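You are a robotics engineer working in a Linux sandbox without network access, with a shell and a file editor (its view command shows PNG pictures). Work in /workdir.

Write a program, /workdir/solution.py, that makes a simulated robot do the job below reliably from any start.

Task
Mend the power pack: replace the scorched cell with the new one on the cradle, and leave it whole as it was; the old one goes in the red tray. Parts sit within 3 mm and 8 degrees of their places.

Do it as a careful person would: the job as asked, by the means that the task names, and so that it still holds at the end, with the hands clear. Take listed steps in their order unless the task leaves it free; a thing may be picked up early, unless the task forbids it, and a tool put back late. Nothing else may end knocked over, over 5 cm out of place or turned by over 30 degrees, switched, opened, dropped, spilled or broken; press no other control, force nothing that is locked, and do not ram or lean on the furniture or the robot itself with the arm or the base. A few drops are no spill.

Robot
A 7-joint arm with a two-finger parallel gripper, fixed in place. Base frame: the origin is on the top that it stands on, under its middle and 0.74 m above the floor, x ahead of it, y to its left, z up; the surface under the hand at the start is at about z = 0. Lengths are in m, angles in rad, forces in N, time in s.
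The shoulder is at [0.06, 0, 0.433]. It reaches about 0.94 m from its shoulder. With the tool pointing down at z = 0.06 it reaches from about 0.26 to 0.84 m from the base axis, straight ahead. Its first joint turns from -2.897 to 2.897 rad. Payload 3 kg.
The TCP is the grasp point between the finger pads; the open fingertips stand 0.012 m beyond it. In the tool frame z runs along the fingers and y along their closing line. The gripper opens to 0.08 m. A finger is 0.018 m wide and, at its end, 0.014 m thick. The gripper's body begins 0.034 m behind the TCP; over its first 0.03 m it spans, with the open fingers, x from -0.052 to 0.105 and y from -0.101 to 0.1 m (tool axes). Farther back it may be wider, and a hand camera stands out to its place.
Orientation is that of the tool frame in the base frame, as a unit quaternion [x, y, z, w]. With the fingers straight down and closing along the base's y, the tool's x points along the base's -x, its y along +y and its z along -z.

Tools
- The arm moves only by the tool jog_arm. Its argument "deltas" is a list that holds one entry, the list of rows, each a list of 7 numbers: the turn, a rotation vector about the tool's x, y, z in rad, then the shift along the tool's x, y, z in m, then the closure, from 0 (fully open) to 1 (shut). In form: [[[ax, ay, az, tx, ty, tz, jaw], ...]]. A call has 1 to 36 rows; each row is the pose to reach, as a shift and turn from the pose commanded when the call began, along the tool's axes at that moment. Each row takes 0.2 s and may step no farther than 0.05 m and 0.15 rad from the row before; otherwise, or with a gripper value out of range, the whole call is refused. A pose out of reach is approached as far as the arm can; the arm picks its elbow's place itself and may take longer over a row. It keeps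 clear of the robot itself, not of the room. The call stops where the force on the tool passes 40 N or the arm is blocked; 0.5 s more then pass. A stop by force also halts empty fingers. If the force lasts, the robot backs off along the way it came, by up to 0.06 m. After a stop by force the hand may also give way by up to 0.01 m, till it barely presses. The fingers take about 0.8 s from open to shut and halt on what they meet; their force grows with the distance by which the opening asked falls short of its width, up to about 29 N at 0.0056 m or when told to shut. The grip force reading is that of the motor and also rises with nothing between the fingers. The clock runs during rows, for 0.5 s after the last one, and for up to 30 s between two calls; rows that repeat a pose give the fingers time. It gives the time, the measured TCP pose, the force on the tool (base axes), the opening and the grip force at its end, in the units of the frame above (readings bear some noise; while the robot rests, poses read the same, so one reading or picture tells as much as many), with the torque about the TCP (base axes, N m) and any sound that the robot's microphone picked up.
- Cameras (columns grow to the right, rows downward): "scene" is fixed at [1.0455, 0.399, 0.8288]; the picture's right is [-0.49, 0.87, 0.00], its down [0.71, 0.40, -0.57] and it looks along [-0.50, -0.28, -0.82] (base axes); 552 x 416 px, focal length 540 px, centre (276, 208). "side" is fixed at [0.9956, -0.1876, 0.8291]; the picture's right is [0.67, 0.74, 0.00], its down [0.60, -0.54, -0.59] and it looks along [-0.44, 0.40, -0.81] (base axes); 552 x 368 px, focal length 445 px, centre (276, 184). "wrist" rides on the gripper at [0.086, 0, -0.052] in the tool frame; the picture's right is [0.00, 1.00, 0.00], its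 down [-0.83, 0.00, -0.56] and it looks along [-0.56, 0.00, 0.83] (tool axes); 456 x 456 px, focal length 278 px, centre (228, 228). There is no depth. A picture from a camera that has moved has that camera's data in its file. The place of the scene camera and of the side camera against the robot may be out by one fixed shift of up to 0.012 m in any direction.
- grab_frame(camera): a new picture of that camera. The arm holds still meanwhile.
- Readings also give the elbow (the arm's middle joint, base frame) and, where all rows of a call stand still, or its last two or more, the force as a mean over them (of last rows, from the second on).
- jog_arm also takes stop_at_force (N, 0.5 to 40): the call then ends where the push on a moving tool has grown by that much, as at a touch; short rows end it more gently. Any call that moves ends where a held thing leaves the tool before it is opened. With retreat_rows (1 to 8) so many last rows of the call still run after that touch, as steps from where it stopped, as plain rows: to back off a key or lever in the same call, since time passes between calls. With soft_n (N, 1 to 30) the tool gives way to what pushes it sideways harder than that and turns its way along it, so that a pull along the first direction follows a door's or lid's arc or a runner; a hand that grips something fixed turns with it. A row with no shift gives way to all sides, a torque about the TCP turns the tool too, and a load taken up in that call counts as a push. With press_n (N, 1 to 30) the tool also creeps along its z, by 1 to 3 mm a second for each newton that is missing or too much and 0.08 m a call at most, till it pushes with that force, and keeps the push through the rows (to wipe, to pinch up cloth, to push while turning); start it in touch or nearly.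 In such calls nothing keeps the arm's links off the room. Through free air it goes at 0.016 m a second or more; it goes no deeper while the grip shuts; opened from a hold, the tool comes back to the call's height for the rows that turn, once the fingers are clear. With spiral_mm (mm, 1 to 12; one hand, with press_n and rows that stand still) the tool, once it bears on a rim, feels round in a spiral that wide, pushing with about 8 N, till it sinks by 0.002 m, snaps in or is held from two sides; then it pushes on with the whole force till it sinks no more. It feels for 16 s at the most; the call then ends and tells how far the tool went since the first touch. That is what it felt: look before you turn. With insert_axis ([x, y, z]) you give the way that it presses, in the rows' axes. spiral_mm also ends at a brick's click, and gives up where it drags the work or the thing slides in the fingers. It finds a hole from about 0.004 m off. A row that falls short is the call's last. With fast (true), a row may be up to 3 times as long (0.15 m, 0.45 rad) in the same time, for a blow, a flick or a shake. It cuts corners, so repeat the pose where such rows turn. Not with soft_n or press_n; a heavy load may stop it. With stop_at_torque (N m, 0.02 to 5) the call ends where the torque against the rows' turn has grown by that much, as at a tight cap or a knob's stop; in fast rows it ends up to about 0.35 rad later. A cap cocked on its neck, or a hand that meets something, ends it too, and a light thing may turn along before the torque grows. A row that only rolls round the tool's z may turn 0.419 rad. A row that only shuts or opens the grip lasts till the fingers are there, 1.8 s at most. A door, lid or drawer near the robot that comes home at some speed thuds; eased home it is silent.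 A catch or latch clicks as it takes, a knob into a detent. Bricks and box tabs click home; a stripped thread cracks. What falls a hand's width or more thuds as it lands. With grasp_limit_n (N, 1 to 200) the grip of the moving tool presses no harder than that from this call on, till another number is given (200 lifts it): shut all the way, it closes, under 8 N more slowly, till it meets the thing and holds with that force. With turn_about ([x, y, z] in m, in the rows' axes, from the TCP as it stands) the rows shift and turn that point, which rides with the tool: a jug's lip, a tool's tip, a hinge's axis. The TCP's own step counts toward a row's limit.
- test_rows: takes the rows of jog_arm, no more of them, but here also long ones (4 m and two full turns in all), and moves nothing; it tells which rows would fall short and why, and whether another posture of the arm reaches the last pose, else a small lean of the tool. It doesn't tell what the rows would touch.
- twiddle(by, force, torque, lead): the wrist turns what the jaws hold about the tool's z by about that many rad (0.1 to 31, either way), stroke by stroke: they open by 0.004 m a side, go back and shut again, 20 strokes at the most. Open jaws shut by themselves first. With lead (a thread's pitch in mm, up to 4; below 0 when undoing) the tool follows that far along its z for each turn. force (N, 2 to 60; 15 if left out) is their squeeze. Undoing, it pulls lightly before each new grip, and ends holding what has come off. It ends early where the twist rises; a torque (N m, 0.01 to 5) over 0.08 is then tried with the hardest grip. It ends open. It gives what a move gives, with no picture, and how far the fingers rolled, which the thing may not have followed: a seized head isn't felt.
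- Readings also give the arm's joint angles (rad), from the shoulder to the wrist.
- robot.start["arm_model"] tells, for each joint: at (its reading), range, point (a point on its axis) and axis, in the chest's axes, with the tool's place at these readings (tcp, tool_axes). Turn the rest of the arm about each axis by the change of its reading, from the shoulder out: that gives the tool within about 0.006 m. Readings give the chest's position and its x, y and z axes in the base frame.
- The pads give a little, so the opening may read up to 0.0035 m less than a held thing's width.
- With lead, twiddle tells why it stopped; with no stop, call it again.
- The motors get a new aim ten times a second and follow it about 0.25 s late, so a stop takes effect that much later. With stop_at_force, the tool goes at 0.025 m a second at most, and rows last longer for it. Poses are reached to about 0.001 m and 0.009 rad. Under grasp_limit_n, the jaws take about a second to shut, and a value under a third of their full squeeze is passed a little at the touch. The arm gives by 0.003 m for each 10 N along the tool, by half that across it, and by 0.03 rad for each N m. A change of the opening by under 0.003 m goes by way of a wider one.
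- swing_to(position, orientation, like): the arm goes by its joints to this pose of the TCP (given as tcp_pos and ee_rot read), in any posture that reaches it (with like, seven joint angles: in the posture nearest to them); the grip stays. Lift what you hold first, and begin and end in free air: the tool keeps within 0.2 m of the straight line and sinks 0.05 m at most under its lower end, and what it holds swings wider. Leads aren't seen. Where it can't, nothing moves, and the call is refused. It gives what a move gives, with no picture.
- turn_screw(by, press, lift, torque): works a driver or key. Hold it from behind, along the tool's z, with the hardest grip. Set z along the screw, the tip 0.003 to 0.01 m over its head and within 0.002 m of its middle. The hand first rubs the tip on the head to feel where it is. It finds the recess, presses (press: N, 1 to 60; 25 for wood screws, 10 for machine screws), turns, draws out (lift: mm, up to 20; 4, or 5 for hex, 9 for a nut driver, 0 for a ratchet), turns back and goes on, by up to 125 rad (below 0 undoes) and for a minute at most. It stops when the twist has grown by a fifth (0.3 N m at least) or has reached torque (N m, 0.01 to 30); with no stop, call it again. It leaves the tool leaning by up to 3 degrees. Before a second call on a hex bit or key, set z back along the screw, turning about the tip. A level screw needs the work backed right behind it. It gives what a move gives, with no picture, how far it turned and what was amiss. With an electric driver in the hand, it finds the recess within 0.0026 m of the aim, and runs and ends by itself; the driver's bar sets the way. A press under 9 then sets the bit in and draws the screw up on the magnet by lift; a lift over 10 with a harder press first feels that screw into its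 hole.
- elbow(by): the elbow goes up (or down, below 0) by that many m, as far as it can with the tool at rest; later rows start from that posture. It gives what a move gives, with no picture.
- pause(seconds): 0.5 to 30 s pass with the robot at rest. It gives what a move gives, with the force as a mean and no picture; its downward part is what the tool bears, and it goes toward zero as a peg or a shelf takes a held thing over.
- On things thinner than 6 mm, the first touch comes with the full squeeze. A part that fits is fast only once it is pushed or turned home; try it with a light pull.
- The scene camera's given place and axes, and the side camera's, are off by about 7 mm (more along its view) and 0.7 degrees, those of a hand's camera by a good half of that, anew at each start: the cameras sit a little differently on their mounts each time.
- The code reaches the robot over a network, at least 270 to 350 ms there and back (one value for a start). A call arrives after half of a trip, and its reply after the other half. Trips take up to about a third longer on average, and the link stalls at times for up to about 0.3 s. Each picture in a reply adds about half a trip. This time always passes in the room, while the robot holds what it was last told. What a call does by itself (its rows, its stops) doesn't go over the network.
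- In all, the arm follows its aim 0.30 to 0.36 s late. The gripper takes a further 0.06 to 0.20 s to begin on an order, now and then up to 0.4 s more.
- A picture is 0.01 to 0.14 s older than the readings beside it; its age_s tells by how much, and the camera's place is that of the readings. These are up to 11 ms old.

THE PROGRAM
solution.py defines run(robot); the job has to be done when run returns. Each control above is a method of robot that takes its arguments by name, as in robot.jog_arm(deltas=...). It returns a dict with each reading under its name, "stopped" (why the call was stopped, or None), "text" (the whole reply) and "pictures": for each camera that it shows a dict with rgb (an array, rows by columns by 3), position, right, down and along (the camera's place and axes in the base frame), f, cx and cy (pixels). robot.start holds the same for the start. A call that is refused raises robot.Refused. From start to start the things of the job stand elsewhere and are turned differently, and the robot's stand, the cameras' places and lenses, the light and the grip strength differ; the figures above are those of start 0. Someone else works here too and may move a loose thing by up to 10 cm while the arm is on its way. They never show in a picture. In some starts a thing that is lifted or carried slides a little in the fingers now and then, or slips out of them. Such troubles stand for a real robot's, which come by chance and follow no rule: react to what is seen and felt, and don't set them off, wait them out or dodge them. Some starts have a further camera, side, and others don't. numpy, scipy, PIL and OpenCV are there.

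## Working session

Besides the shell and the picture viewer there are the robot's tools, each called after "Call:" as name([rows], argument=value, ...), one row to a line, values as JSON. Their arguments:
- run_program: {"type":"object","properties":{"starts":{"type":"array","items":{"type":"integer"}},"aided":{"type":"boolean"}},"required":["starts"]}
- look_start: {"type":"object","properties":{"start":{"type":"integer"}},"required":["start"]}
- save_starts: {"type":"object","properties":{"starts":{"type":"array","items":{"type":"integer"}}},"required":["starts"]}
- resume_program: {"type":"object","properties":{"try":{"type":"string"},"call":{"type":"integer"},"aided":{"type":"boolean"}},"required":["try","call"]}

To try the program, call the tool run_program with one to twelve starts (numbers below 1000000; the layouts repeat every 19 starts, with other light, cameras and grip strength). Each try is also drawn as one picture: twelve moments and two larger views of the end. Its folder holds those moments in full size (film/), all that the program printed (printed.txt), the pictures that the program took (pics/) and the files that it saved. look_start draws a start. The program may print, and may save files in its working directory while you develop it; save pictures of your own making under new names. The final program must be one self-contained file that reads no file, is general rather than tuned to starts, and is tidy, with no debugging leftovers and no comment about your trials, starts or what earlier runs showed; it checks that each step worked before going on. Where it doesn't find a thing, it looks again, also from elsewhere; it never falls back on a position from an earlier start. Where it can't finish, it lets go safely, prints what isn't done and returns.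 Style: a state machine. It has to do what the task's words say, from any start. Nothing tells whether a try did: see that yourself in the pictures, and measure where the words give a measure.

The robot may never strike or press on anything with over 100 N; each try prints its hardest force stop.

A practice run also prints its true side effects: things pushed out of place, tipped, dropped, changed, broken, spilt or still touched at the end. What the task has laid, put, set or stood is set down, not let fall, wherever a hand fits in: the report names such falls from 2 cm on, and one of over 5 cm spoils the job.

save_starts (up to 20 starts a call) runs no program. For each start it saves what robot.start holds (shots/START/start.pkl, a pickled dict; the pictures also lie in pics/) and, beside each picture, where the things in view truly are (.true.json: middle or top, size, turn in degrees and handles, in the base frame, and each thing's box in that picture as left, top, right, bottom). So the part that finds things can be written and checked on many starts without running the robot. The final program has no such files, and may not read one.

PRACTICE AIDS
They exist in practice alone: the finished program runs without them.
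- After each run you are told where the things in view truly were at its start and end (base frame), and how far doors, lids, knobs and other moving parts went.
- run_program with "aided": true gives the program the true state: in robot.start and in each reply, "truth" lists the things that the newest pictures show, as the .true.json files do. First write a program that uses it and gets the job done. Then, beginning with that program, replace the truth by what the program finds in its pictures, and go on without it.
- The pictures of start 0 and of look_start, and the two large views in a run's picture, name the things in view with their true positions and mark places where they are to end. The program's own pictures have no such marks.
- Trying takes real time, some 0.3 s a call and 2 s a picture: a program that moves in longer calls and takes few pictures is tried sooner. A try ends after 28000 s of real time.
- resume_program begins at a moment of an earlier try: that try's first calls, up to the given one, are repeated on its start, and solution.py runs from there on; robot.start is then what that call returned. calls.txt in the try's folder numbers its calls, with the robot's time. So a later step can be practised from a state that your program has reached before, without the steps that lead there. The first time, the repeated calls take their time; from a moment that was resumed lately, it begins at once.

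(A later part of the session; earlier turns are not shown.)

```bash
cd /workdir; cat src/f_job.py
```

```text
# --------------------------------------------------------------------------------------------- job

BAY_PLACES = (-0.1065, -0.0355, 0.0355, 0.1065)
POCKET = pose(z=0.0095)     # the board's place on the retainer

# What tells a bar's top from its hollow underside: white lettering on the cover, no shadow on the retainer.
# Seen at least this steeply, such a percentile of these points is brighter than a threshold, which is given
# for a face that looks sideways and for one that looks up.
Top = namedtuple('Top', 'steepness percentile points thresholds')
TOPS = {'cover': Top(0.2, 97, lattice((-0.045, -0.008, 0.017), (0.045, 0.008, 0.017), 0.002), (-1.55, -0.8)),
        'retainer': Top(0.5, 15, np.vstack([lattice((x, -0.008, 0.0045), (x + 0.064, 0.008, 0.0045), 0.004)
                                            for x in (-0.13, 0.066)]), (-0.29, -0.29))}

MOST_STATES, MOST_SETBACKS = 400, 25
FOUND = 0.55            # the share of a part's edges that a picture has to show where it is expected
RECOGNISED = 0.66       # the same where it is not

Grip = namedtuple('Grip', 'cost rank face opening tool held')


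def overhead(place, height, turn=0.0, back=0.0):
    """A tool pose that has the camera look down on a place from the robot's side, turned by so much."""
    spot = pose(*place[:2, 3], height, yaw=azimuth(place) + math.pi + turn) @ pose(back)
    return within_reach(spot @ DOWN @ pose(pitch=0.3) @ pose(*-HAND_CAMERA[:3, 3]))


def apart(shape, first, second):
    """The farthest that a corner of a shape moves from one pose to another."""
    return norm(apply(first, shape.corners) - apply(second, shape.corners), axis=1).max()


def share_of(views, material, points):
    """How much these points in the room look like a material."""
    values = np.concatenate([view.read(view.likeness(material), points) for view in views])
    return np.nansum(values) / max(np.isfinite(values).sum(), 1)


def red_end_first(views, place):
    """A cell's pose, turned end for end if its red band lies behind."""
    band = lattice((0.023, -0.003, 0.008), (0.029, 0.003, 0.008), 0.002)
    return max((place, place @ HALF_TURN), key=lambda way: share_of(views, 'red', apply(way, band)))


def top_misplaced(views, top, place):
    """Whether a bar at this pose would have its top where the views show its hollow."""
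    votes = 0
    for view, side in itertools.product(views, (1, -1)):
        eye = (inv(place) @ view.eye)[:3, 3]
        light = view.read(view.tone[..., 0], apply(place, side * top.points))
        if side * eye[2] - top.points[0, 2] > top.steepness * norm(eye) and np.isfinite(light).mean() > 0.4:
            threshold = np.interp(side * place[2, 2], (0, 1), top.thresholds)
            votes += side * np.sign(np.nanpercentile(light, top.percentile) - threshold)
    return votes < 0


def squared(held):
    """The pose that a thing takes between flat pads: centred, and with its y along their closing line."""
    across = held[:3, 1] * np.sign(held[1, 1])
    result = pose(0, 0, 0, *np.cross(across, (0, 1, 0))) @ held
    result[:3, 3] = held[:3, 3] * (1, 0, 1)
    return result


class Job:
    """The state machine. Each state is a method that returns the next state."""

    def __init__(self, robot):
        self.robot, self.arm = robot, Arm(robot)
        self.bench = self.part = self.goal = None
        self.plan = []
        self.setbacks = self.misses = self.searches = 0

    def run(self):
        state = self.survey
        for _ in range(MOST_STATES):
            try:
                state = state()
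            except (Trouble, self.robot.Refused) as trouble:
                print(f'Setback: {trouble}.')
                self.setbacks += 1
                state = self.recover if self.setbacks < MOST_SETBACKS else self.give_up
            except Failure as failure:
                print(f'Stopping: {failure}.')
                state = self.give_up
            if state in (None, self.give_up):
                break
        if state:
            self.give_up()

    # ---- helpers

    def load(self):
        return self.part if self.part and self.part.held is not None else None

    def go(self, goal, roughly=False):
        """Take the hand, and its load, to the goal or as near over it as is free."""
        arm, bench, load = self.arm, self.bench, self.load()
        arm.untwist(bench.pack @ pose(0, bench.side * 0.15))
        arm.travel(bench.route(arm.aim, bench.cleared(goal, arm.opening, load), arm.opening, load), roughly)

    def look_from(self, tool):
        self.go(tool, roughly=True)
        return self.arm.look()

    def look_round(self, place, height):
        """Three views of a place, from different sides."""
        if not self.load():
            self.arm.opening = FULL_OPENING
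        return [self.look_from(overhead(place, height, turn, 0.45 * height)) for turn in (0.8, -0.3, -1.4)]

    def look_over(self, part, grip):
        """A view from just over a grip that shows the part's near end well."""
        self.arm.opening = FULL_OPENING
        return self.look_from(raised(grip, 0.07) @ pose(max(part.shape.high[0] - 0.06, 0)))

    def blockers(self, part):
        return [(thing.shape, thing.place) for thing in self.bench.things
                if thing not in (part, self.bays, self.tray) and thing.place is not None]

    def twins(self, part):
        """Where the other things of the part's shape lie."""
        others = [other.place for other, _ in self.plan if other is not part and other.place is not None
                  and (other.kind is part.kind or other.is_cell and part.is_cell)]
        if part.is_cell:
            bays = [self.bench.pack @ pose(x, 0, 0.024) for x in BAY_PLACES]
            others += [bay for bay in bays if norm((bay - part.seat)[:3, 3]) > 0.01]
        return others

    def in_twin(self, part, points):
        """Which points lie in another thing of the part's shape."""
        inside = np.zeros(len(points), bool)
        for twin in self.twins(part):
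            inside |= (abs(apply(inv(twin), points)) < part.shape.high + 0.004).all(1)
        return inside

    def in_tray(self, place):
        return (abs(apply(inv(self.tray.place), place[:3, 3])) < (0.065, 0.055, 0.018)).all()

    def ahead(self, part):
        """The heading of a part's seat in the pack: none or half a turn."""
        return math.pi * (part.seat[:3, 0] @ self.bench.pack[:3, 0] < 0)

    def grips(self, part, place, lying):
        """The ways to grip a part that lies so. Their rank is that of the face they can lay it on."""
        crosswise = part in self.clips and max(lying[2, 2], abs(lying[2, 1])) > 0.5
        faces = [lying, pose(yaw=math.pi / 2) @ lying] if crosswise else [lying]
        for face, turn, pitch in itertools.product(faces, (0, math.pi), (0, -0.15, 0.15, -0.3, 0.3, 0.5, *LEANS)):
            frame, (low, high) = place @ inv(face), part.extent(face)
            if part in (self.retainer, self.board):     # if it lies askew, the hand stays level and goes deeper
                frame = raised(frame @ pose(roll=-bank(frame)), -high[1] * abs(math.sin(bank(frame))))
            rise = (part.kind.rise + 0.003 * abs(pitch) if face[2, 2] > 0.5 else
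                    max(low[2] + 0.016, high[2] - (0.005 if part.is_bar else 0.011)))
            lean = pose(yaw=turn) @ DOWN @ pose(pitch=pitch)
            rank, span = part.laying(inv(lean) @ face)[0], part.span(inv(frame) @ place)
            cost = (3 * abs(pitch) + 8 * rank + 0.2 * (turn != self.ahead(part))
                    + 4 * (face is not lying and face[2, 2] > 0.5))
            shifts = np.arange(-6, 7) * 0.018 if high[0] > 0.1 else np.arange(-2, 3) * high[0] / 4
            rolls = (0, -0.15, 0.15) if part.is_cell else (0, -bank(frame)) if abs(bank(frame)) > 0.1 else (0,)
            for shift, roll, room in itertools.product(shifts, rolls, (ROOM, 0.008)):
                yield Grip(cost + 25 * abs(shift) + 2 * abs(roll) + (room < 0.01), rank, face,
                           round(span + room, 4), frame @ pose(shift, 0, rise, roll=roll) @ lean,
                           inv(pose(shift, 0, rise) @ lean) @ face)

    def suits_seat(self, part, held, spare=0.0):
        """Whether a part that is held so can go straight into its seat, with some travel to spare."""
        tool = part.seat @ inv(held)
        return (tool[2, 2] < -math.cos(0.17) and abs(held[1, 1]) > 0.9
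                and abs(held[0, 3]) < (0.045 if part.is_bar else 0.012) - spare
                and self.arm.reaches(raised(tool, -spare)))

    def choose_grip(self, part):
        """The best grip that has room and is in reach; None if other things leave no room for one."""
        bench, grips = self.bench, []
        ways = list(self.grips(part, part.place, part.face))
        for opening in {grip.opening for grip in ways}:
            group = [grip for grip in ways if grip.opening == opening]
            tools, hand = [grip.tool for grip in group], hand_points(opening)
            doubts = np.maximum(bench.depths(tools, hand, 0, bench.things), 0) * (part.at != 'seat')
            depths = bench.depths(tools, hand, 0.002, [part, part.is_cell and self.bays]) * (part.at != 'seat')
            for grip, doubt, depth in zip(group, doubts, depths):
                failures = sum(norm(vector(inv(tried) @ grip.tool) * (10, 10, 10, 1, 1, 1)) < 0.1
                               for tried in (part.place @ inv(held) for held in part.poor_holds))
                if depth < doubt + 0.001:
                    grips.append(grip._replace(cost=grip.cost + 100 * min(doubt, 0.05) + 2 * failures))
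        grips.sort(key=lambda grip: grip.cost)
        direct = (grip for grip in grips if self.goal == 'seat' and grip.cost < grips[0].cost + 3
                  and self.suits_seat(part, grip.held, 0.005))
        return next((grip for grip in itertools.chain(direct, grips)
                     if self.arm.reaches(raised(grip.tool, 0.025), grip.tool)), None)

    def has_room(self, part, spot):
        """Whether the hand can let go of its part at this spot, and then grip it again or set it upright."""
        hand = hand_points(max(part.width, part.kind.width) + ROOM)

        def fits(tool):
            return wrist_allows(tool) and self.bench.depths([tool], hand, 0.006, [part], -1)[0] < 0

        if not (self.bench.is_free(part, spot, 0.012) and fits(spot @ inv(part.held))):
            return False
        if spot[2, 2] > 0.5:
            return fits(spot @ pose(z=part.kind.rise, yaw=self.ahead(part)) @ DOWN)
        if part.is_bar:
            return bool(self.bench.rolls(part, spot, 0.012))
        rank, face, _ = part.laying(part.held)
        return any(grip.rank < rank and grip.opening > part.width + 0.01 and slack(grip.tool) > 0.01 and fits(grip.tool)
                   for grip in self.grips(part, part.resting(spot @ inv(face), face), face))

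    def table_spot(self, part):
        """A free pose on the table for the held part that the arm reaches, away from the new cell."""
        lying, shun = part.laying(part.held)[2], self.bench.pack if part is self.new else self.new.place
        for turn in self.ahead(part) + np.array([0, -0.5, 0.5, 1]) * math.pi:
            spots = (spot for spot in self.bench.spots(part, pose(yaw=turn) @ lying, shun)
                     if self.has_room(part, spot))
            for spot in itertools.islice(spots, 0, 120, 8):
                tool = spot @ inv(part.held)
                if self.arm.reaches(raised(tool, 0.03), tool):
                    return spot
        raise Failure(f'there is no room on the table for the {part.name}')

    def tray_spot(self, part):
        """A pose in the tray for the held cell that the arm reaches."""
        inward = pose(*self.tray.place[:3, 3], yaw=azimuth(self.tray.place) + math.pi)
        ahead = HALF_TURN if part.held[0, 0] < 0 else UPRIGHT
        for shift, lean in ((0, 0), (0.012, 0), (0.022, 0), (0.02, 0.15), (0.02, 0.3), (0.02, 0.5)):
            spot = inward @ pose(shift, 0, 0.013 + 0.03 * lean, pitch=lean) @ ahead
            tool = spot @ inv(part.held)
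            if self.arm.reaches(raised(tool, 0.03), raised(tool, -0.006)):
                return spot
        raise Failure('the tray is out of reach')

    def find_tray(self, views, around):
        ground = Ground(around, 0.5, 0.004)
        score, place = ground.rectangles(ground.evidence(views, 'red', 0.015),
                                         ground.evidence(views, 'table', 0), (0.14, 0.12), 0.01)[0]
        if score > 0.25:
            self.tray.place = place

    def possible_fit(self, views, guess, spread, axes=None):
        """A fit of the part whose support is cut by as much of it as would lie inside other things."""
        part, blockers = self.part, self.blockers(self.part)
        fit = align(views, part.shape, guess, spread, blockers, axes)
        body = apply(fit.pose, part.shape.edges['point'] if fit.pose[2, 2] > 0.7 else part.points())
        buried = [body[:, 2] < -0.002, *(other.buries(apply(inv(where), body), 0.002) for other, where in blockers)]
        twin = self.in_twin(part, fit.pose[None, :3, 3])[0]
        return fit._replace(support=fit.support - np.any(buried, 0).mean() - twin)

    def rated_fit(self, views, face, guess):
        """A rating of how likely it is that the part lies near this guess, with the fit and the face."""
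        part = self.part
        spread = (0.02, 0.015, 0.01, 0 if part.is_cell else 0.25, 0.15, 0.3)
        fit = self.possible_fit(views, guess, spread, level(guess @ inv(face)))
        body = apply(fit.pose, part.points())
        afloat = ramp(body[:, 2].min() - self.bench.tops(body, 0.003, [part]).max(), 0.0025, 0.0075)
        unturned = fit.pose[:3, 2] @ part.place[:3, 2] > 0.7
        inverted = part.name in TOPS and top_misplaced(views, TOPS[part.name], fit.pose)
        lettered = part is self.cover and face[2, 2] > 0.5 and not inverted
        return fit.support - 0.2 * afloat + 0.03 * unturned - 0.1 * inverted + 0.1 * lettered, fit, face

    def best_fit(self, views, lead):
        """The likeliest fit of the part near a lead, and the face that it then lies on."""
        ranking = [self.rated_fit(views, *guess) for guess in self.bench.guesses(self.part, lead)]
        _, fit, face = max(ranking, key=itemgetter(0))
        if not self.part.is_bar:
            return fit, face
        quarters = [pose(roll=quarter * math.pi / 2) for quarter in range(4)]      # its faces look much alike
        ranking += [self.rated_fit(views, face @ roll, fit.pose @ roll) for roll in quarters]
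        _, fit, face = max(ranking, key=itemgetter(0))
        return self.refit_bar(views, fit, face), face

    def refit_bar(self, views, fit, face):
        """A bar's long edges tell little of how far it has slid along them, or of whether it lies flat."""
        slides = [self.possible_fit(views, fit.pose @ pose(x), (0.015, 0.002, 0.002, 0.03, 0.02, 0.02))
                  for x in np.linspace(-0.1, 0.1, 9)]
< truncated lines 276-407 >
...to the red plus mark in the empty bay."""
        bay = self.old.seat
        view = self.look_from(self.bench.pack @ pose((inv(self.bench.pack) @ bay)[0, 3], 0, 0.1) @ DOWN)
        mark = lattice((0.015, -0.005, -0.0085), (0.024, 0.005, -0.0085), 0.001)
        shares = [share_of([view], 'red', apply(way, mark)) for way in (bay, bay @ HALF_TURN)]
        self.new.seat = (bay @ HALF_TURN if shares[1] > shares[0] + 0.2 else bay) @ pose(0.0008)
        return self.next_step

    def locate(self):
        """Look at the part from just over its grip."""
        part, grip = self.part, self.choose_grip(self.part)
        if grip is None:
            return self.nudge
        view = self.look_over(part, grip.tool)
        fit = align([view], part.shape, part.place, (0.006, 0.006, 0, 0, 0, 0.05), self.blockers(part),
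                    level(part.place @ inv(part.face)))
        if fit.support < FOUND:
            return self.search
        part.place = fit.pose
        fallen = part.is_bar and part.face[2, 2] < 0.5 and tilt(part.place @ inv(part.face)) < 0.01
        return self.tip if fallen and self.bench.rolls(part, part.place, 0.004) else self.grasp

    def nudge(self):
        """Draw the part into the open, with the shut fingertips on its top. A loose board may go along."""
        arm, bench, part = self.arm, self.bench, self.part
        loose = [part, self.board] if part is self.retainer and self.board.place is not None else [part]
        frame, body = level(part.place @ inv(part.face)), apply(part.place, part.points())
        top, hand = body[:, 2].max(), hand_points(part.width + 0.008)
        touches = [at_height(frame, top + 0.012) @ pose(yaw=turn * math.pi / 2) @ DOWN for turn in range(4)]
        touches = [touch for touch in touches if arm.reaches(touch)]
        grips = [grip.tool for grip in self.grips(part, part.resting(frame, part.face), part.face)
                 if grip.face is part.face and grip.opening < part.width + 0.01 and tilt(grip.tool) < 0.01]
        passable = max(top / 3, min(bench.tops(body, -0.001, loose).max(), top - 0.005))
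        shifts = [shift for shift in sorted(lattice((-0.08, -0.08, 0), (0.08, 0.08, 0), 0.005), key=norm)
                  if touches and norm(shift) > 0.008]
        for margin, shift in itertools.product((0.01, 0.003), shifts):
            way = (body + share * shift for share in np.linspace(0.2, 1, 5))
            tools = [tool for tool in (pose(*shift) @ grip for grip in grips) if slack(tool) > 0.02]
            if (tools and not any(bench.tops(points, -0.001, loose).max() > passable for points in way)
                    and bench.depths(tools, hand, margin, loose).min() < 0):
                break
        else:
            raise Failure(f'the fingers can neither get round the {part.name} nor move it')
        touch = touches[bench.depths(touches, hand_points(0), 0.002, [part]).argmin()]
        arm.opening = 0.0
        self.go(touch)
        if not arm.feel(at_height(touch, frame[2, 3] + 0.01), 2) or arm.tool[2, 3] > touch[2, 3] + 0.008:
            raise Trouble(f'the {part.name} is not under the fingers')
        arm.follow(line(arm.aim, pose(*shift) @ arm.aim, 0.004), press_n=3, stop_at_force=15)
        part.place = pose(*shift) @ part.place
        for thing in loose:
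            thing.at, thing.leads = None, [thing.place @ inv(thing.face)]
        raise Trouble(f'the {part.name} lay too close to something')

    def grasp(self):
        arm, bench, part = self.arm, self.bench, self.part
        choice = self.choose_grip(part)
        if choice is None:
            return self.nudge
        part.face, arm.opening, grip = choice.face, choice.opening, choice.tool
        part.poor_holds.append(inv(grip) @ part.place)
        bench.admit(grip, arm.opening)
        self.go(grip)
        arm.settle(within_reach(at_height(grip, arm.aim[2, 3])), 0.0012)
        if arm.feel(grip, 6) and arm.tool[2, 3] > grip[2, 3] + 0.003:
            raise Trouble(f'the fingers met something over the {part.name}')
        arm.settle(grip, 0.001, 2)
        arm.set_fingers(0.0)
        if abs(arm.width - part.width) > 0.002:
            arm.set_fingers(choice.opening)
            raise Trouble(f'the fingers did not close on the {part.name}')
        frame = part.place @ inv(part.face)
        if part.is_bar and tilt(frame) > 0.15:      # it may be pinched by its edges
            self.goal, self.misses = 'aside', self.misses + 1
        part.held = squared(inv(arm.tool) @ frame) @ part.face
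        part.at, part.poor_holds = None, part.poor_holds[:-1]
        return self.lift

    def lift(self):
        arm, part = self.arm, self.part
        top = self.bench.cleared(arm.aim, arm.width, part)
        if part.kind.snaps and arm.follow(line(arm.aim, raised(arm.aim, 0.006), 0.003)):
            raise Trouble(f'the {part.name} does not come off')
        arm.travel(line(arm.aim, top, 0.02), roughly=True)
        self.check_hold()
        return self.carry

    def carry(self):
        """Take the part to just over its goal; or to the table, if it has to be gripped afresh for that."""
        part = self.part
        if self.goal == 'seat' and not self.suits_seat(part, part.held):
            part.poor_holds.append(part.held)
            self.goal = 'aside'
            raise Trouble(f'the {part.name} needs a better grip')
        self.target = (part.seat if self.goal == 'seat' else
                       self.table_spot(part) if self.goal == 'aside' else self.tray_spot(part))
        tool = self.target @ inv(part.held)
        self.bench.admit(tool, part.width + ROOM)
        self.go(tool)
        return self.insert if self.goal == 'seat' else self.set_down

    def set_down(self):
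        """Lower the part until the table or the tray bears it."""
        arm, part = self.arm, self.part
        view = self.check_hold()
        floor = apply(at_height(level(self.target), 0.004), lattice((-0.035, -0.03, 0), (0.035, 0.03, 0), 0.005))
        if self.goal == 'tray' and share_of([view], 'red', floor) < 0.5:
            return self.seek_tray
        tool = self.target @ inv(part.held)
        if not arm.feel(raised(tool, 0.005), 3):
            arm.feel(raised(tool, -0.012), 3, 0.002)
        if arm.tool[2, 3] > tool[2, 3] + 0.008:
            arm.rise(0.02)
            if self.goal == 'tray':
                return self.seek_tray
            self.bench.doubtful.append(self.target)
            raise Trouble(f'something lies under the {part.name}')
        self.let_go()
        if part.is_cell or self.target[2, 2] < 0.999 or self.misses:
            part.leads = [part.place]
        else:
            part.place, part.face = at_height(level(part.place), self.target[2, 3]), UPRIGHT
        part.at = 'aside'
        return self.next_step

    def tip(self):
        """Roll a bar that has fallen over on to its next face."""
        arm, part = self.arm, self.part
        way, tipped = self.bench.rolls(part, part.place, 0.004)[0]
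        arm.opening = part.kind.width + ROOM
        self.go(way[0])
        arm.feel(raised(way[0], 0.004), 6)
        arm.settle(raised(way[0], 0.004), 0.0005)
        arm.feel(raised(way[0], -0.002), 3, 0.001)
        depth = np.clip(way[0][2, 3] - arm.tool[2, 3] + 0.001, 0, 0.0025)
        arm.follow([raised(tool, -depth) for tool in way], stop_at_force=15)
        part.place, part.leads = tipped, [tipped]
        raise Trouble(f'the {part.name} had fallen over')

    def seek_tray(self):
        """The tray has been moved: find it again."""
        self.find_tray(self.look_round(self.tray.place, 0.32), self.tray.place)
        raise Trouble('the tray was not under the hand')

    def insert(self):
        """Lower the part into its seat, squaring it up at each stage."""
        arm, part, retainer = self.arm, self.part, self.retainer
        view, aside = self.check_hold(), 0.0
        if part in self.clips:      # its legs have to pass the retainer, wherever that lies
            fit = align([view], retainer.shape, retainer.place, (0.002, 0.003, 0.002, 0.3, 0, 0.01),
                        self.blockers(retainer))
            top = inv(part.seat) @ fit.pose @ pose(z=0.004)
            aside = top[1, 3] - top[0, 3] * top[1, 0] / top[0, 0]
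            if fit.support < FOUND or abs(aside) > 0.003 or tilt(top) > 0.2:
                retainer.at, retainer.leads, self.goal = None, [retainer.place], 'aside'
                raise Trouble('the retainer has shifted')
        tool, start = part.seat @ inv(part.held), arm.aim[2, 3]
        arm.sounds = ''
        for height in part.kind.stages:
            stage = part.seat @ pose(0, aside * (height > 0.01), height) @ inv(part.held)
            if arm.feel(stage, 4):
                break
            arm.settle(stage, 0.0005)
        else:
            arm.feel(raised(tool, -0.004), 8)
        if 'snap' in arm.sounds if part.kind.snaps else arm.tool[2, 3] < tool[2, 3] + 0.004:
            self.let_go()
            return self.verify
        arm.travel(line(arm.aim, at_height(tool, start + 0.004), 0.02))
        self.misses += 1
        if self.misses % 3 == 0:
            self.goal = 'aside'
        raise Trouble(f'the {part.name} did not go in')

    def verify(self):
        """See that the part lies in its seat."""
        part = self.part
        view = self.look_over(part, at_height(level(self.arm.aim), part.seat[2, 3] + part.kind.rise) @ DOWN)
        fit = align([view], part.shape, part.seat, (0.003, 0.003, 0.002, 0, 0.01, 0.02), self.blockers(part))
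        if fit.support < FOUND or apart(part.shape, fit.pose, part.seat) > 0.006:
            raise Trouble(f'the {part.name} is not in its seat')
        part.place, part.at, self.misses = at_height(level(fit.pose), part.seat[2, 3]), 'seat', 0
        if part is self.board:
            part.place = None
        if part in (self.board, self.retainer):
            self.board.seat = self.retainer.place @ POCKET
            self.check_board([view])
        return self.next_step

    def recover(self):
        """Go on with the part if it is still held; if not, back away and look for it."""
        arm, part = self.arm, self.part
        if part is None:
            return self.survey
        if self.load():
            if abs(arm.width - part.width) < 0.003:
                return self.lift
            part.place, part.held = arm.tool @ part.held, None
        elif part.place is not None and not part.leads:
            part.leads = [part.place @ inv(part.face)]
        if arm.width > 0.004:
            arm.set_fingers(min(max(arm.width + 0.008, arm.opening), FULL_OPENING))
        arm.rise(0.04)
        if part.place is None or part.seat is None:
            return self.next_step
        return self.identify if part.leads else self.search

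    def search(self):
        """Look round the part's last known place for what may be it, from higher up each time."""
        bench, part = self.bench, self.part
        self.searches += 1
        if self.searches > 1 and part is self.board and self.retainer.at != 'seat':
            part.place = None           # it may lie under the retainer; it is missed again when that has moved
            bench.doubtful.append(self.retainer.place)
            return self.next_step
        if self.searches > 4:
            raise Failure(f'the {part.name} is nowhere to be seen')
        height = 0.18 + 0.06 * self.searches
        last = part.resting(part.place @ inv(part.face), UPRIGHT)
        part.place, part.face, part.at = last, UPRIGHT, None
        views = self.look_round(last, height)
        ground = Ground(last, height + part.shape.high[0], 0.003)
        free = (bench.tops(ground.points, 0.004, [part]) == 0) & bench.ground.lookup(bench.bare, ground.points)
        unknown = ~self.in_twin(part, ground.points + (0, 0, 0.02))
        spots = [(0.2, last), (0.15, part.seat @ pose(0, bench.side * 0.028)), (0.15, part.seat)]
        for trust, inside in (
                (1.0, ground.covered(views, 19 if part in self.clips else 3) * free.reshape(ground.shape)),
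                (0.5, ground.evidence(views, part.kind.material, 0.02) * unknown.reshape(ground.shape))):
            spots += [(trust * score / (1 + 4 * norm((spot - last)[:2, 3])), spot) for score, spot
                      in ground.rectangles(inside, 1 - inside, 2 * part.shape.high[:2], 0.01, 3) if score > 0.1]
        for _, spot in sorted(spots, key=lambda entry: -entry[0]):
            if all(norm((spot - lead)[:2, 3]) > 0.015 for lead in part.leads):
                part.leads.append(spot)
        return self.identify

    def identify(self):
        """Look closely at the likeliest lead, and try the part there in each way that it can lie."""
        part = self.part
        if part is self.retainer:
            part.shape = BARE_RETAINER
        lead = part.leads[0]
        for _ in range(2):
            views = self.look_round(lead, 0.15 + 0.6 * part.shape.high[0])
            fit, face = self.best_fit(views, lead)
            if fit.support < RECOGNISED or norm((fit.pose - lead)[:2, 3]) < 0.03:
                break
            lead = fit.pose
        part.leads.pop(0)
        if fit.support < RECOGNISED:
            return self.identify if part.leads else self.search
        frame, resting = fit.pose @ inv(face), -part.extent(face)[0][2]
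        if part.is_cell:
            frame = level(frame) @ pose(pitch=-math.asin(frame[2, 0]))
        elif fit.pose[:3, 0] @ part.place[:3, 0] < 0:       # its ends look alike: take the smaller turn
            frame, face = frame @ HALF_TURN, HALF_TURN @ face @ HALF_TURN
        if apart(part.shape, frame, at_height(level(frame), resting)) < 0.004:
            frame = at_height(level(frame), resting)
        part.place, part.face, part.leads, self.searches = frame @ face, face, [], 0
        if part is self.retainer:
            self.check_board(views)
        if part is self.old and self.in_tray(part.place):
            part.at = 'tray'
        if part is self.board and part.place[2, 3] < 0.009:     # on the table it is over nothing
            part.at = 'aside'
        return self.next_step

    def finish(self):
        self.arm.rise(0.06)
        print('The pack is mended.')

    def give_up(self):
        """Set down what is held, back away, and say what is left to do."""
        arm, self.goal = self.arm, 'aside'
        mishaps = (Trouble, Failure, self.robot.Refused)
        with contextlib.suppress(*mishaps):
            if self.load():
                self.lift()()
        with contextlib.suppress(*mishaps):
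            if self.load():
                arm.feel(at_height(arm.aim, 0.01), 3)
            arm.set_fingers(min(arm.width + ROOM, FULL_OPENING))
            arm.rise(0.08)
        left = [f'the {part.name} is not in its {goal}' for part, goal in self.plan if part.at != goal]
        print(f'Not done: {"; ".join(left) or "the pack is untouched"}.')


def run(robot):
    Job(robot).run()
```

```bash
cd /workdir; sed -n 270,412p src/f_job.py
```

```text
        return self.refit_bar(views, fit, face), face

    def refit_bar(self, views, fit, face):
        """A bar's long edges tell little of how far it has slid along them, or of whether it lies flat."""
        slides = [self.possible_fit(views, fit.pose @ pose(x), (0.015, 0.002, 0.002, 0.03, 0.02, 0.02))
                  for x in np.linspace(-0.1, 0.1, 9)]
        fit = max(fit, *slides, key=lambda slid: slid.support - 0.3 * norm((slid.pose - fit.pose)[:3, 3]))
        part, frame = self.part, level(fit.pose @ inv(face))
        flats = [self.possible_fit(views, flat, (0.004, 0.005, 0.002, 0, 0, 0.02), frame)
                 for flat in (part.resting(frame, face), at_height(frame, part.seat[2, 3] + 0.001) @ face)
                 if apart(part.shape, flat, fit.pose) < 0.015]
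        return max([fit, *flats], key=lambda other: other.support + 0.1 * (1 + self.misses) * (other is not fit))

    def check_hold(self):
        """See how the part sits between the fingers."""
        arm, part = self.arm, self.part
        view = arm.look()
        if abs(arm.width - part.width) > 0.003:
            raise Trouble(f'the {part.name} is not in the fingers')
        along = 0.006 if part is not self.cover else 0      # the cover's ends are out of sight
        fit = align([view], part.shape, arm.tool @ part.held, (along, 0.0005, 0.01, 0.003, 0.2, 0.003),
                    self.blockers(part), arm.tool @ pose(*part.held[:3, 3]))
        if fit.support > FOUND - 0.1 * (part in self.clips):      # the fingers hide much of a clip
            part.held = inv(arm.tool) @ fit.pose
        part.place = arm.tool @ part.held
        return view

    def check_board(self, views):
        """See whether the board still rides in its pocket on the retainer."""
        board, retainer = self.board, self.retainer
        pocket = retainer.place @ POCKET
        if board.place is None:
            fit = align(views, BOARD, pocket, (0.004, 0.003, 0.001, 0, 0, 0.04))
            if fit.support < FOUND or apart(BOARD, fit.pose, pocket) > 0.003:
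                board.place, board.at, board.leads = pocket, None, [pocket]
        retainer.shape = RETAINER if board.place is None else BARE_RETAINER

    def let_go(self):
        arm, part = self.arm, self.part
        part.place, part.held = arm.tool @ part.held, None
        arm.set_fingers(part.width + ROOM)
        arm.rise(0.04)

    # ---- states

    def survey(self):
        """Find the pack, and map the table round it from above."""
        arm = self.arm
        views = [View(picture, Camera()) for name, picture in self.robot.start['pictures'].items()
                 if name != 'wrist']
        ground = Ground(pose(*SHOULDER), 0.8, 0.005)
        seen = views + [arm.first_view]
        pack = ground.rectangles(ground.evidence(seen, 'black', 0.035), ground.evidence(seen, 'table', 0),
                                 (0.31, 0.045), 0.035)[0][1]
        if pack[:2, 0] @ (SHOULDER - pack[:2, 3]) < 0:
            pack = pack @ HALF_TURN
        arm.opening, above = FULL_OPENING, []
        for x, y in ((0.15, -0.17), (-0.05, -0.17), (-0.05, 0.24), (0.15, 0.22)):
            arm.untwist(pack)
            high = at_height(arm.aim, max(arm.aim[2, 3], 0.39))
            arm.travel(line(arm.aim, high) + line(high, overhead(pack @ pose(x, y), 0.47)), roughly=True)
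            above.append(arm.look(relearn=not above))
        fit = align(above, CLOSED_PACK, pack, (0.03, 0.03, 0, 0, 0, 0.07))
        self.bench = Bench(fit.pose, above + views)
        self.overview = above
        return self.calibrate

    def calibrate(self):
        """Learn the pack's exact pose and the hand camera's seat on its mount from close views."""
        camera, bench = self.arm.camera, self.bench
        across = bench.side * 1.3
        views = [self.look_from(bench.pack @ pose(x, bench.side * y, z, yaw=turn) @ DOWN)
                 for x, y, z, turn in ((0.05, 0, 0.25, 0), (0.08, 0.03, 0.15, across),
                                       (-0.1, 0.03, 0.15, across), (-0.17, 0, 0.11, 0), (0.105, 0, 0.11, 0))]
        fits = []
        for depth in np.linspace(-0.004, 0.004, 9):
            fit, camera.mount = Fit(bench.pack, 0, None), pose(z=depth)
            for shift, turn in ((0.008, 0.015), (0.002, 0.005)):
                fit = align(views, CLOSED_PACK, fit.pose, (shift, shift, 0, 0, 0, turn, *[shift] * 3, *[turn] * 3))
                camera.mount = camera.mount @ fit.mount
            fits.append(fit._replace(mount=camera.mount))
        good = [fit for fit in fits if fit.support > max(other.support for other in fits) - 0.015]
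        bench.pack, support, camera.mount = min(
            good, key=lambda fit: sum(apart(HOLDER, fit.pose, other.pose) for other in good))
        if support < RECOGNISED:
            raise Trouble('the pack is not where it seemed to be')
        return self.take_stock

    def take_stock(self):
        """List the parts and their goals, and find the new cell and the tray."""
        bench, pack = self.bench, self.bench.pack
        self.old, self.new = Part('scorched cell', None, (-0.2, 0.1)), Part('new cell', None, (-0.2, 0.1), 'aside')
        self.retainer = Part('retainer', pack @ pose(z=0.0315), (-0.01, 0.082))
        self.board = Part('board', self.retainer.seat @ POCKET, (-0.2, 0.16))
        self.clips = [Part('clip', pack @ pose(x, 0, 0.0265), (x / 2, 0.14)) for x in (0.1065, -0.1065)]
        self.cover = Part('cover', pack @ pose(z=0.032), (-0.02, 0.22))
        self.board.place = None         # it rides on the retainer, whose shape includes it
        self.plan = [(self.old, 'tray')]
        self.plan += [(part, 'seat') for part in (self.new, self.retainer, self.board, *self.clips, self.cover)]
        self.bays, self.tray = Thing('cells', BAYS, pack), Thing('tray', TRAY)
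        bench.things = [Thing('stand', STAND, np.eye(4)), Thing('holder', HOLDER, pack), self.bays, self.tray,
                        *(part for part, _ in self.plan)]
        self.find_tray(self.overview, pack)
        if self.tray.place is None:
            raise Trouble('the tray is nowhere to be seen')
        ground = Ground(pack, 0.5, 0.004)
        spots = ground.rectangles(ground.evidence(self.overview, 'purple', 0.012),
                                  ground.evidence(self.overview, 'table', 0), (0.052, 0.014), 0.016, 2)
        self.new.leads = [raised(spot, 0.009) for _, spot in spots]
        self.new.place = self.new.leads[0]
        return self.next_step

    def next_step(self):
        """Take up the first part that is not at its goal, after all that belongs over it is out of the way."""
        waiting = [index for index, (part, goal) in enumerate(self.plan) if part.at != goal]
        if not waiting:
            return self.finish
        over = [part for part, _ in self.plan[waiting[0] + 1:]
                if part.at != 'aside' and part.place is not None]
        self.part, self.goal = (over[-1], 'aside') if over else self.plan[waiting[0]]
        self.searches = 0
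        if self.part.seat is None:
            return self.inspect_cells if self.part is self.old else self.read_polarity
        return self.identify if self.part.leads else self.locate

    def inspect_cells(self):
        """The scorched cell is the one that has lost its purple."""
        pack = self.bench.pack
        views = [self.look_from(pack @ pose(x, 0, 0.14) @ DOWN) for x in (0.08, -0.06)]
        top = lattice((-0.018, -0.003, 0.032), (0.018, 0.003, 0.032), 0.002)
        shares = sorted((share_of(views, 'purple', apply(pack @ pose(x), top)), x) for x in BAY_PLACES)
        if shares[0][0] > 0.7 * shares[1][0]:
            raise Trouble('no one cell stands out as scorched')
        self.old.seat = self.old.place = red_end_first(views, pack @ pose(shares[0][1], 0, 0.024))
        return self.next_step

    def read_polarity(self):
        """The new cell's red end goes to the red plus mark in the empty bay."""
        bay = self.old.seat
        view = self.look_from(self.bench.pack @ pose((inv(self.bench.pack) @ bay)[0, 3], 0, 0.1) @ DOWN)
        mark = lattice((0.015, -0.005, -0.0085), (0.024, 0.005, -0.0085), 0.001)
        shares = [share_of([view], 'red', apply(way, mark)) for way in (bay, bay @ HALF_TURN)]
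        self.new.seat = (bay @ HALF_TURN if shares[1] > shares[0] + 0.2 else bay) @ pose(0.0008)
```

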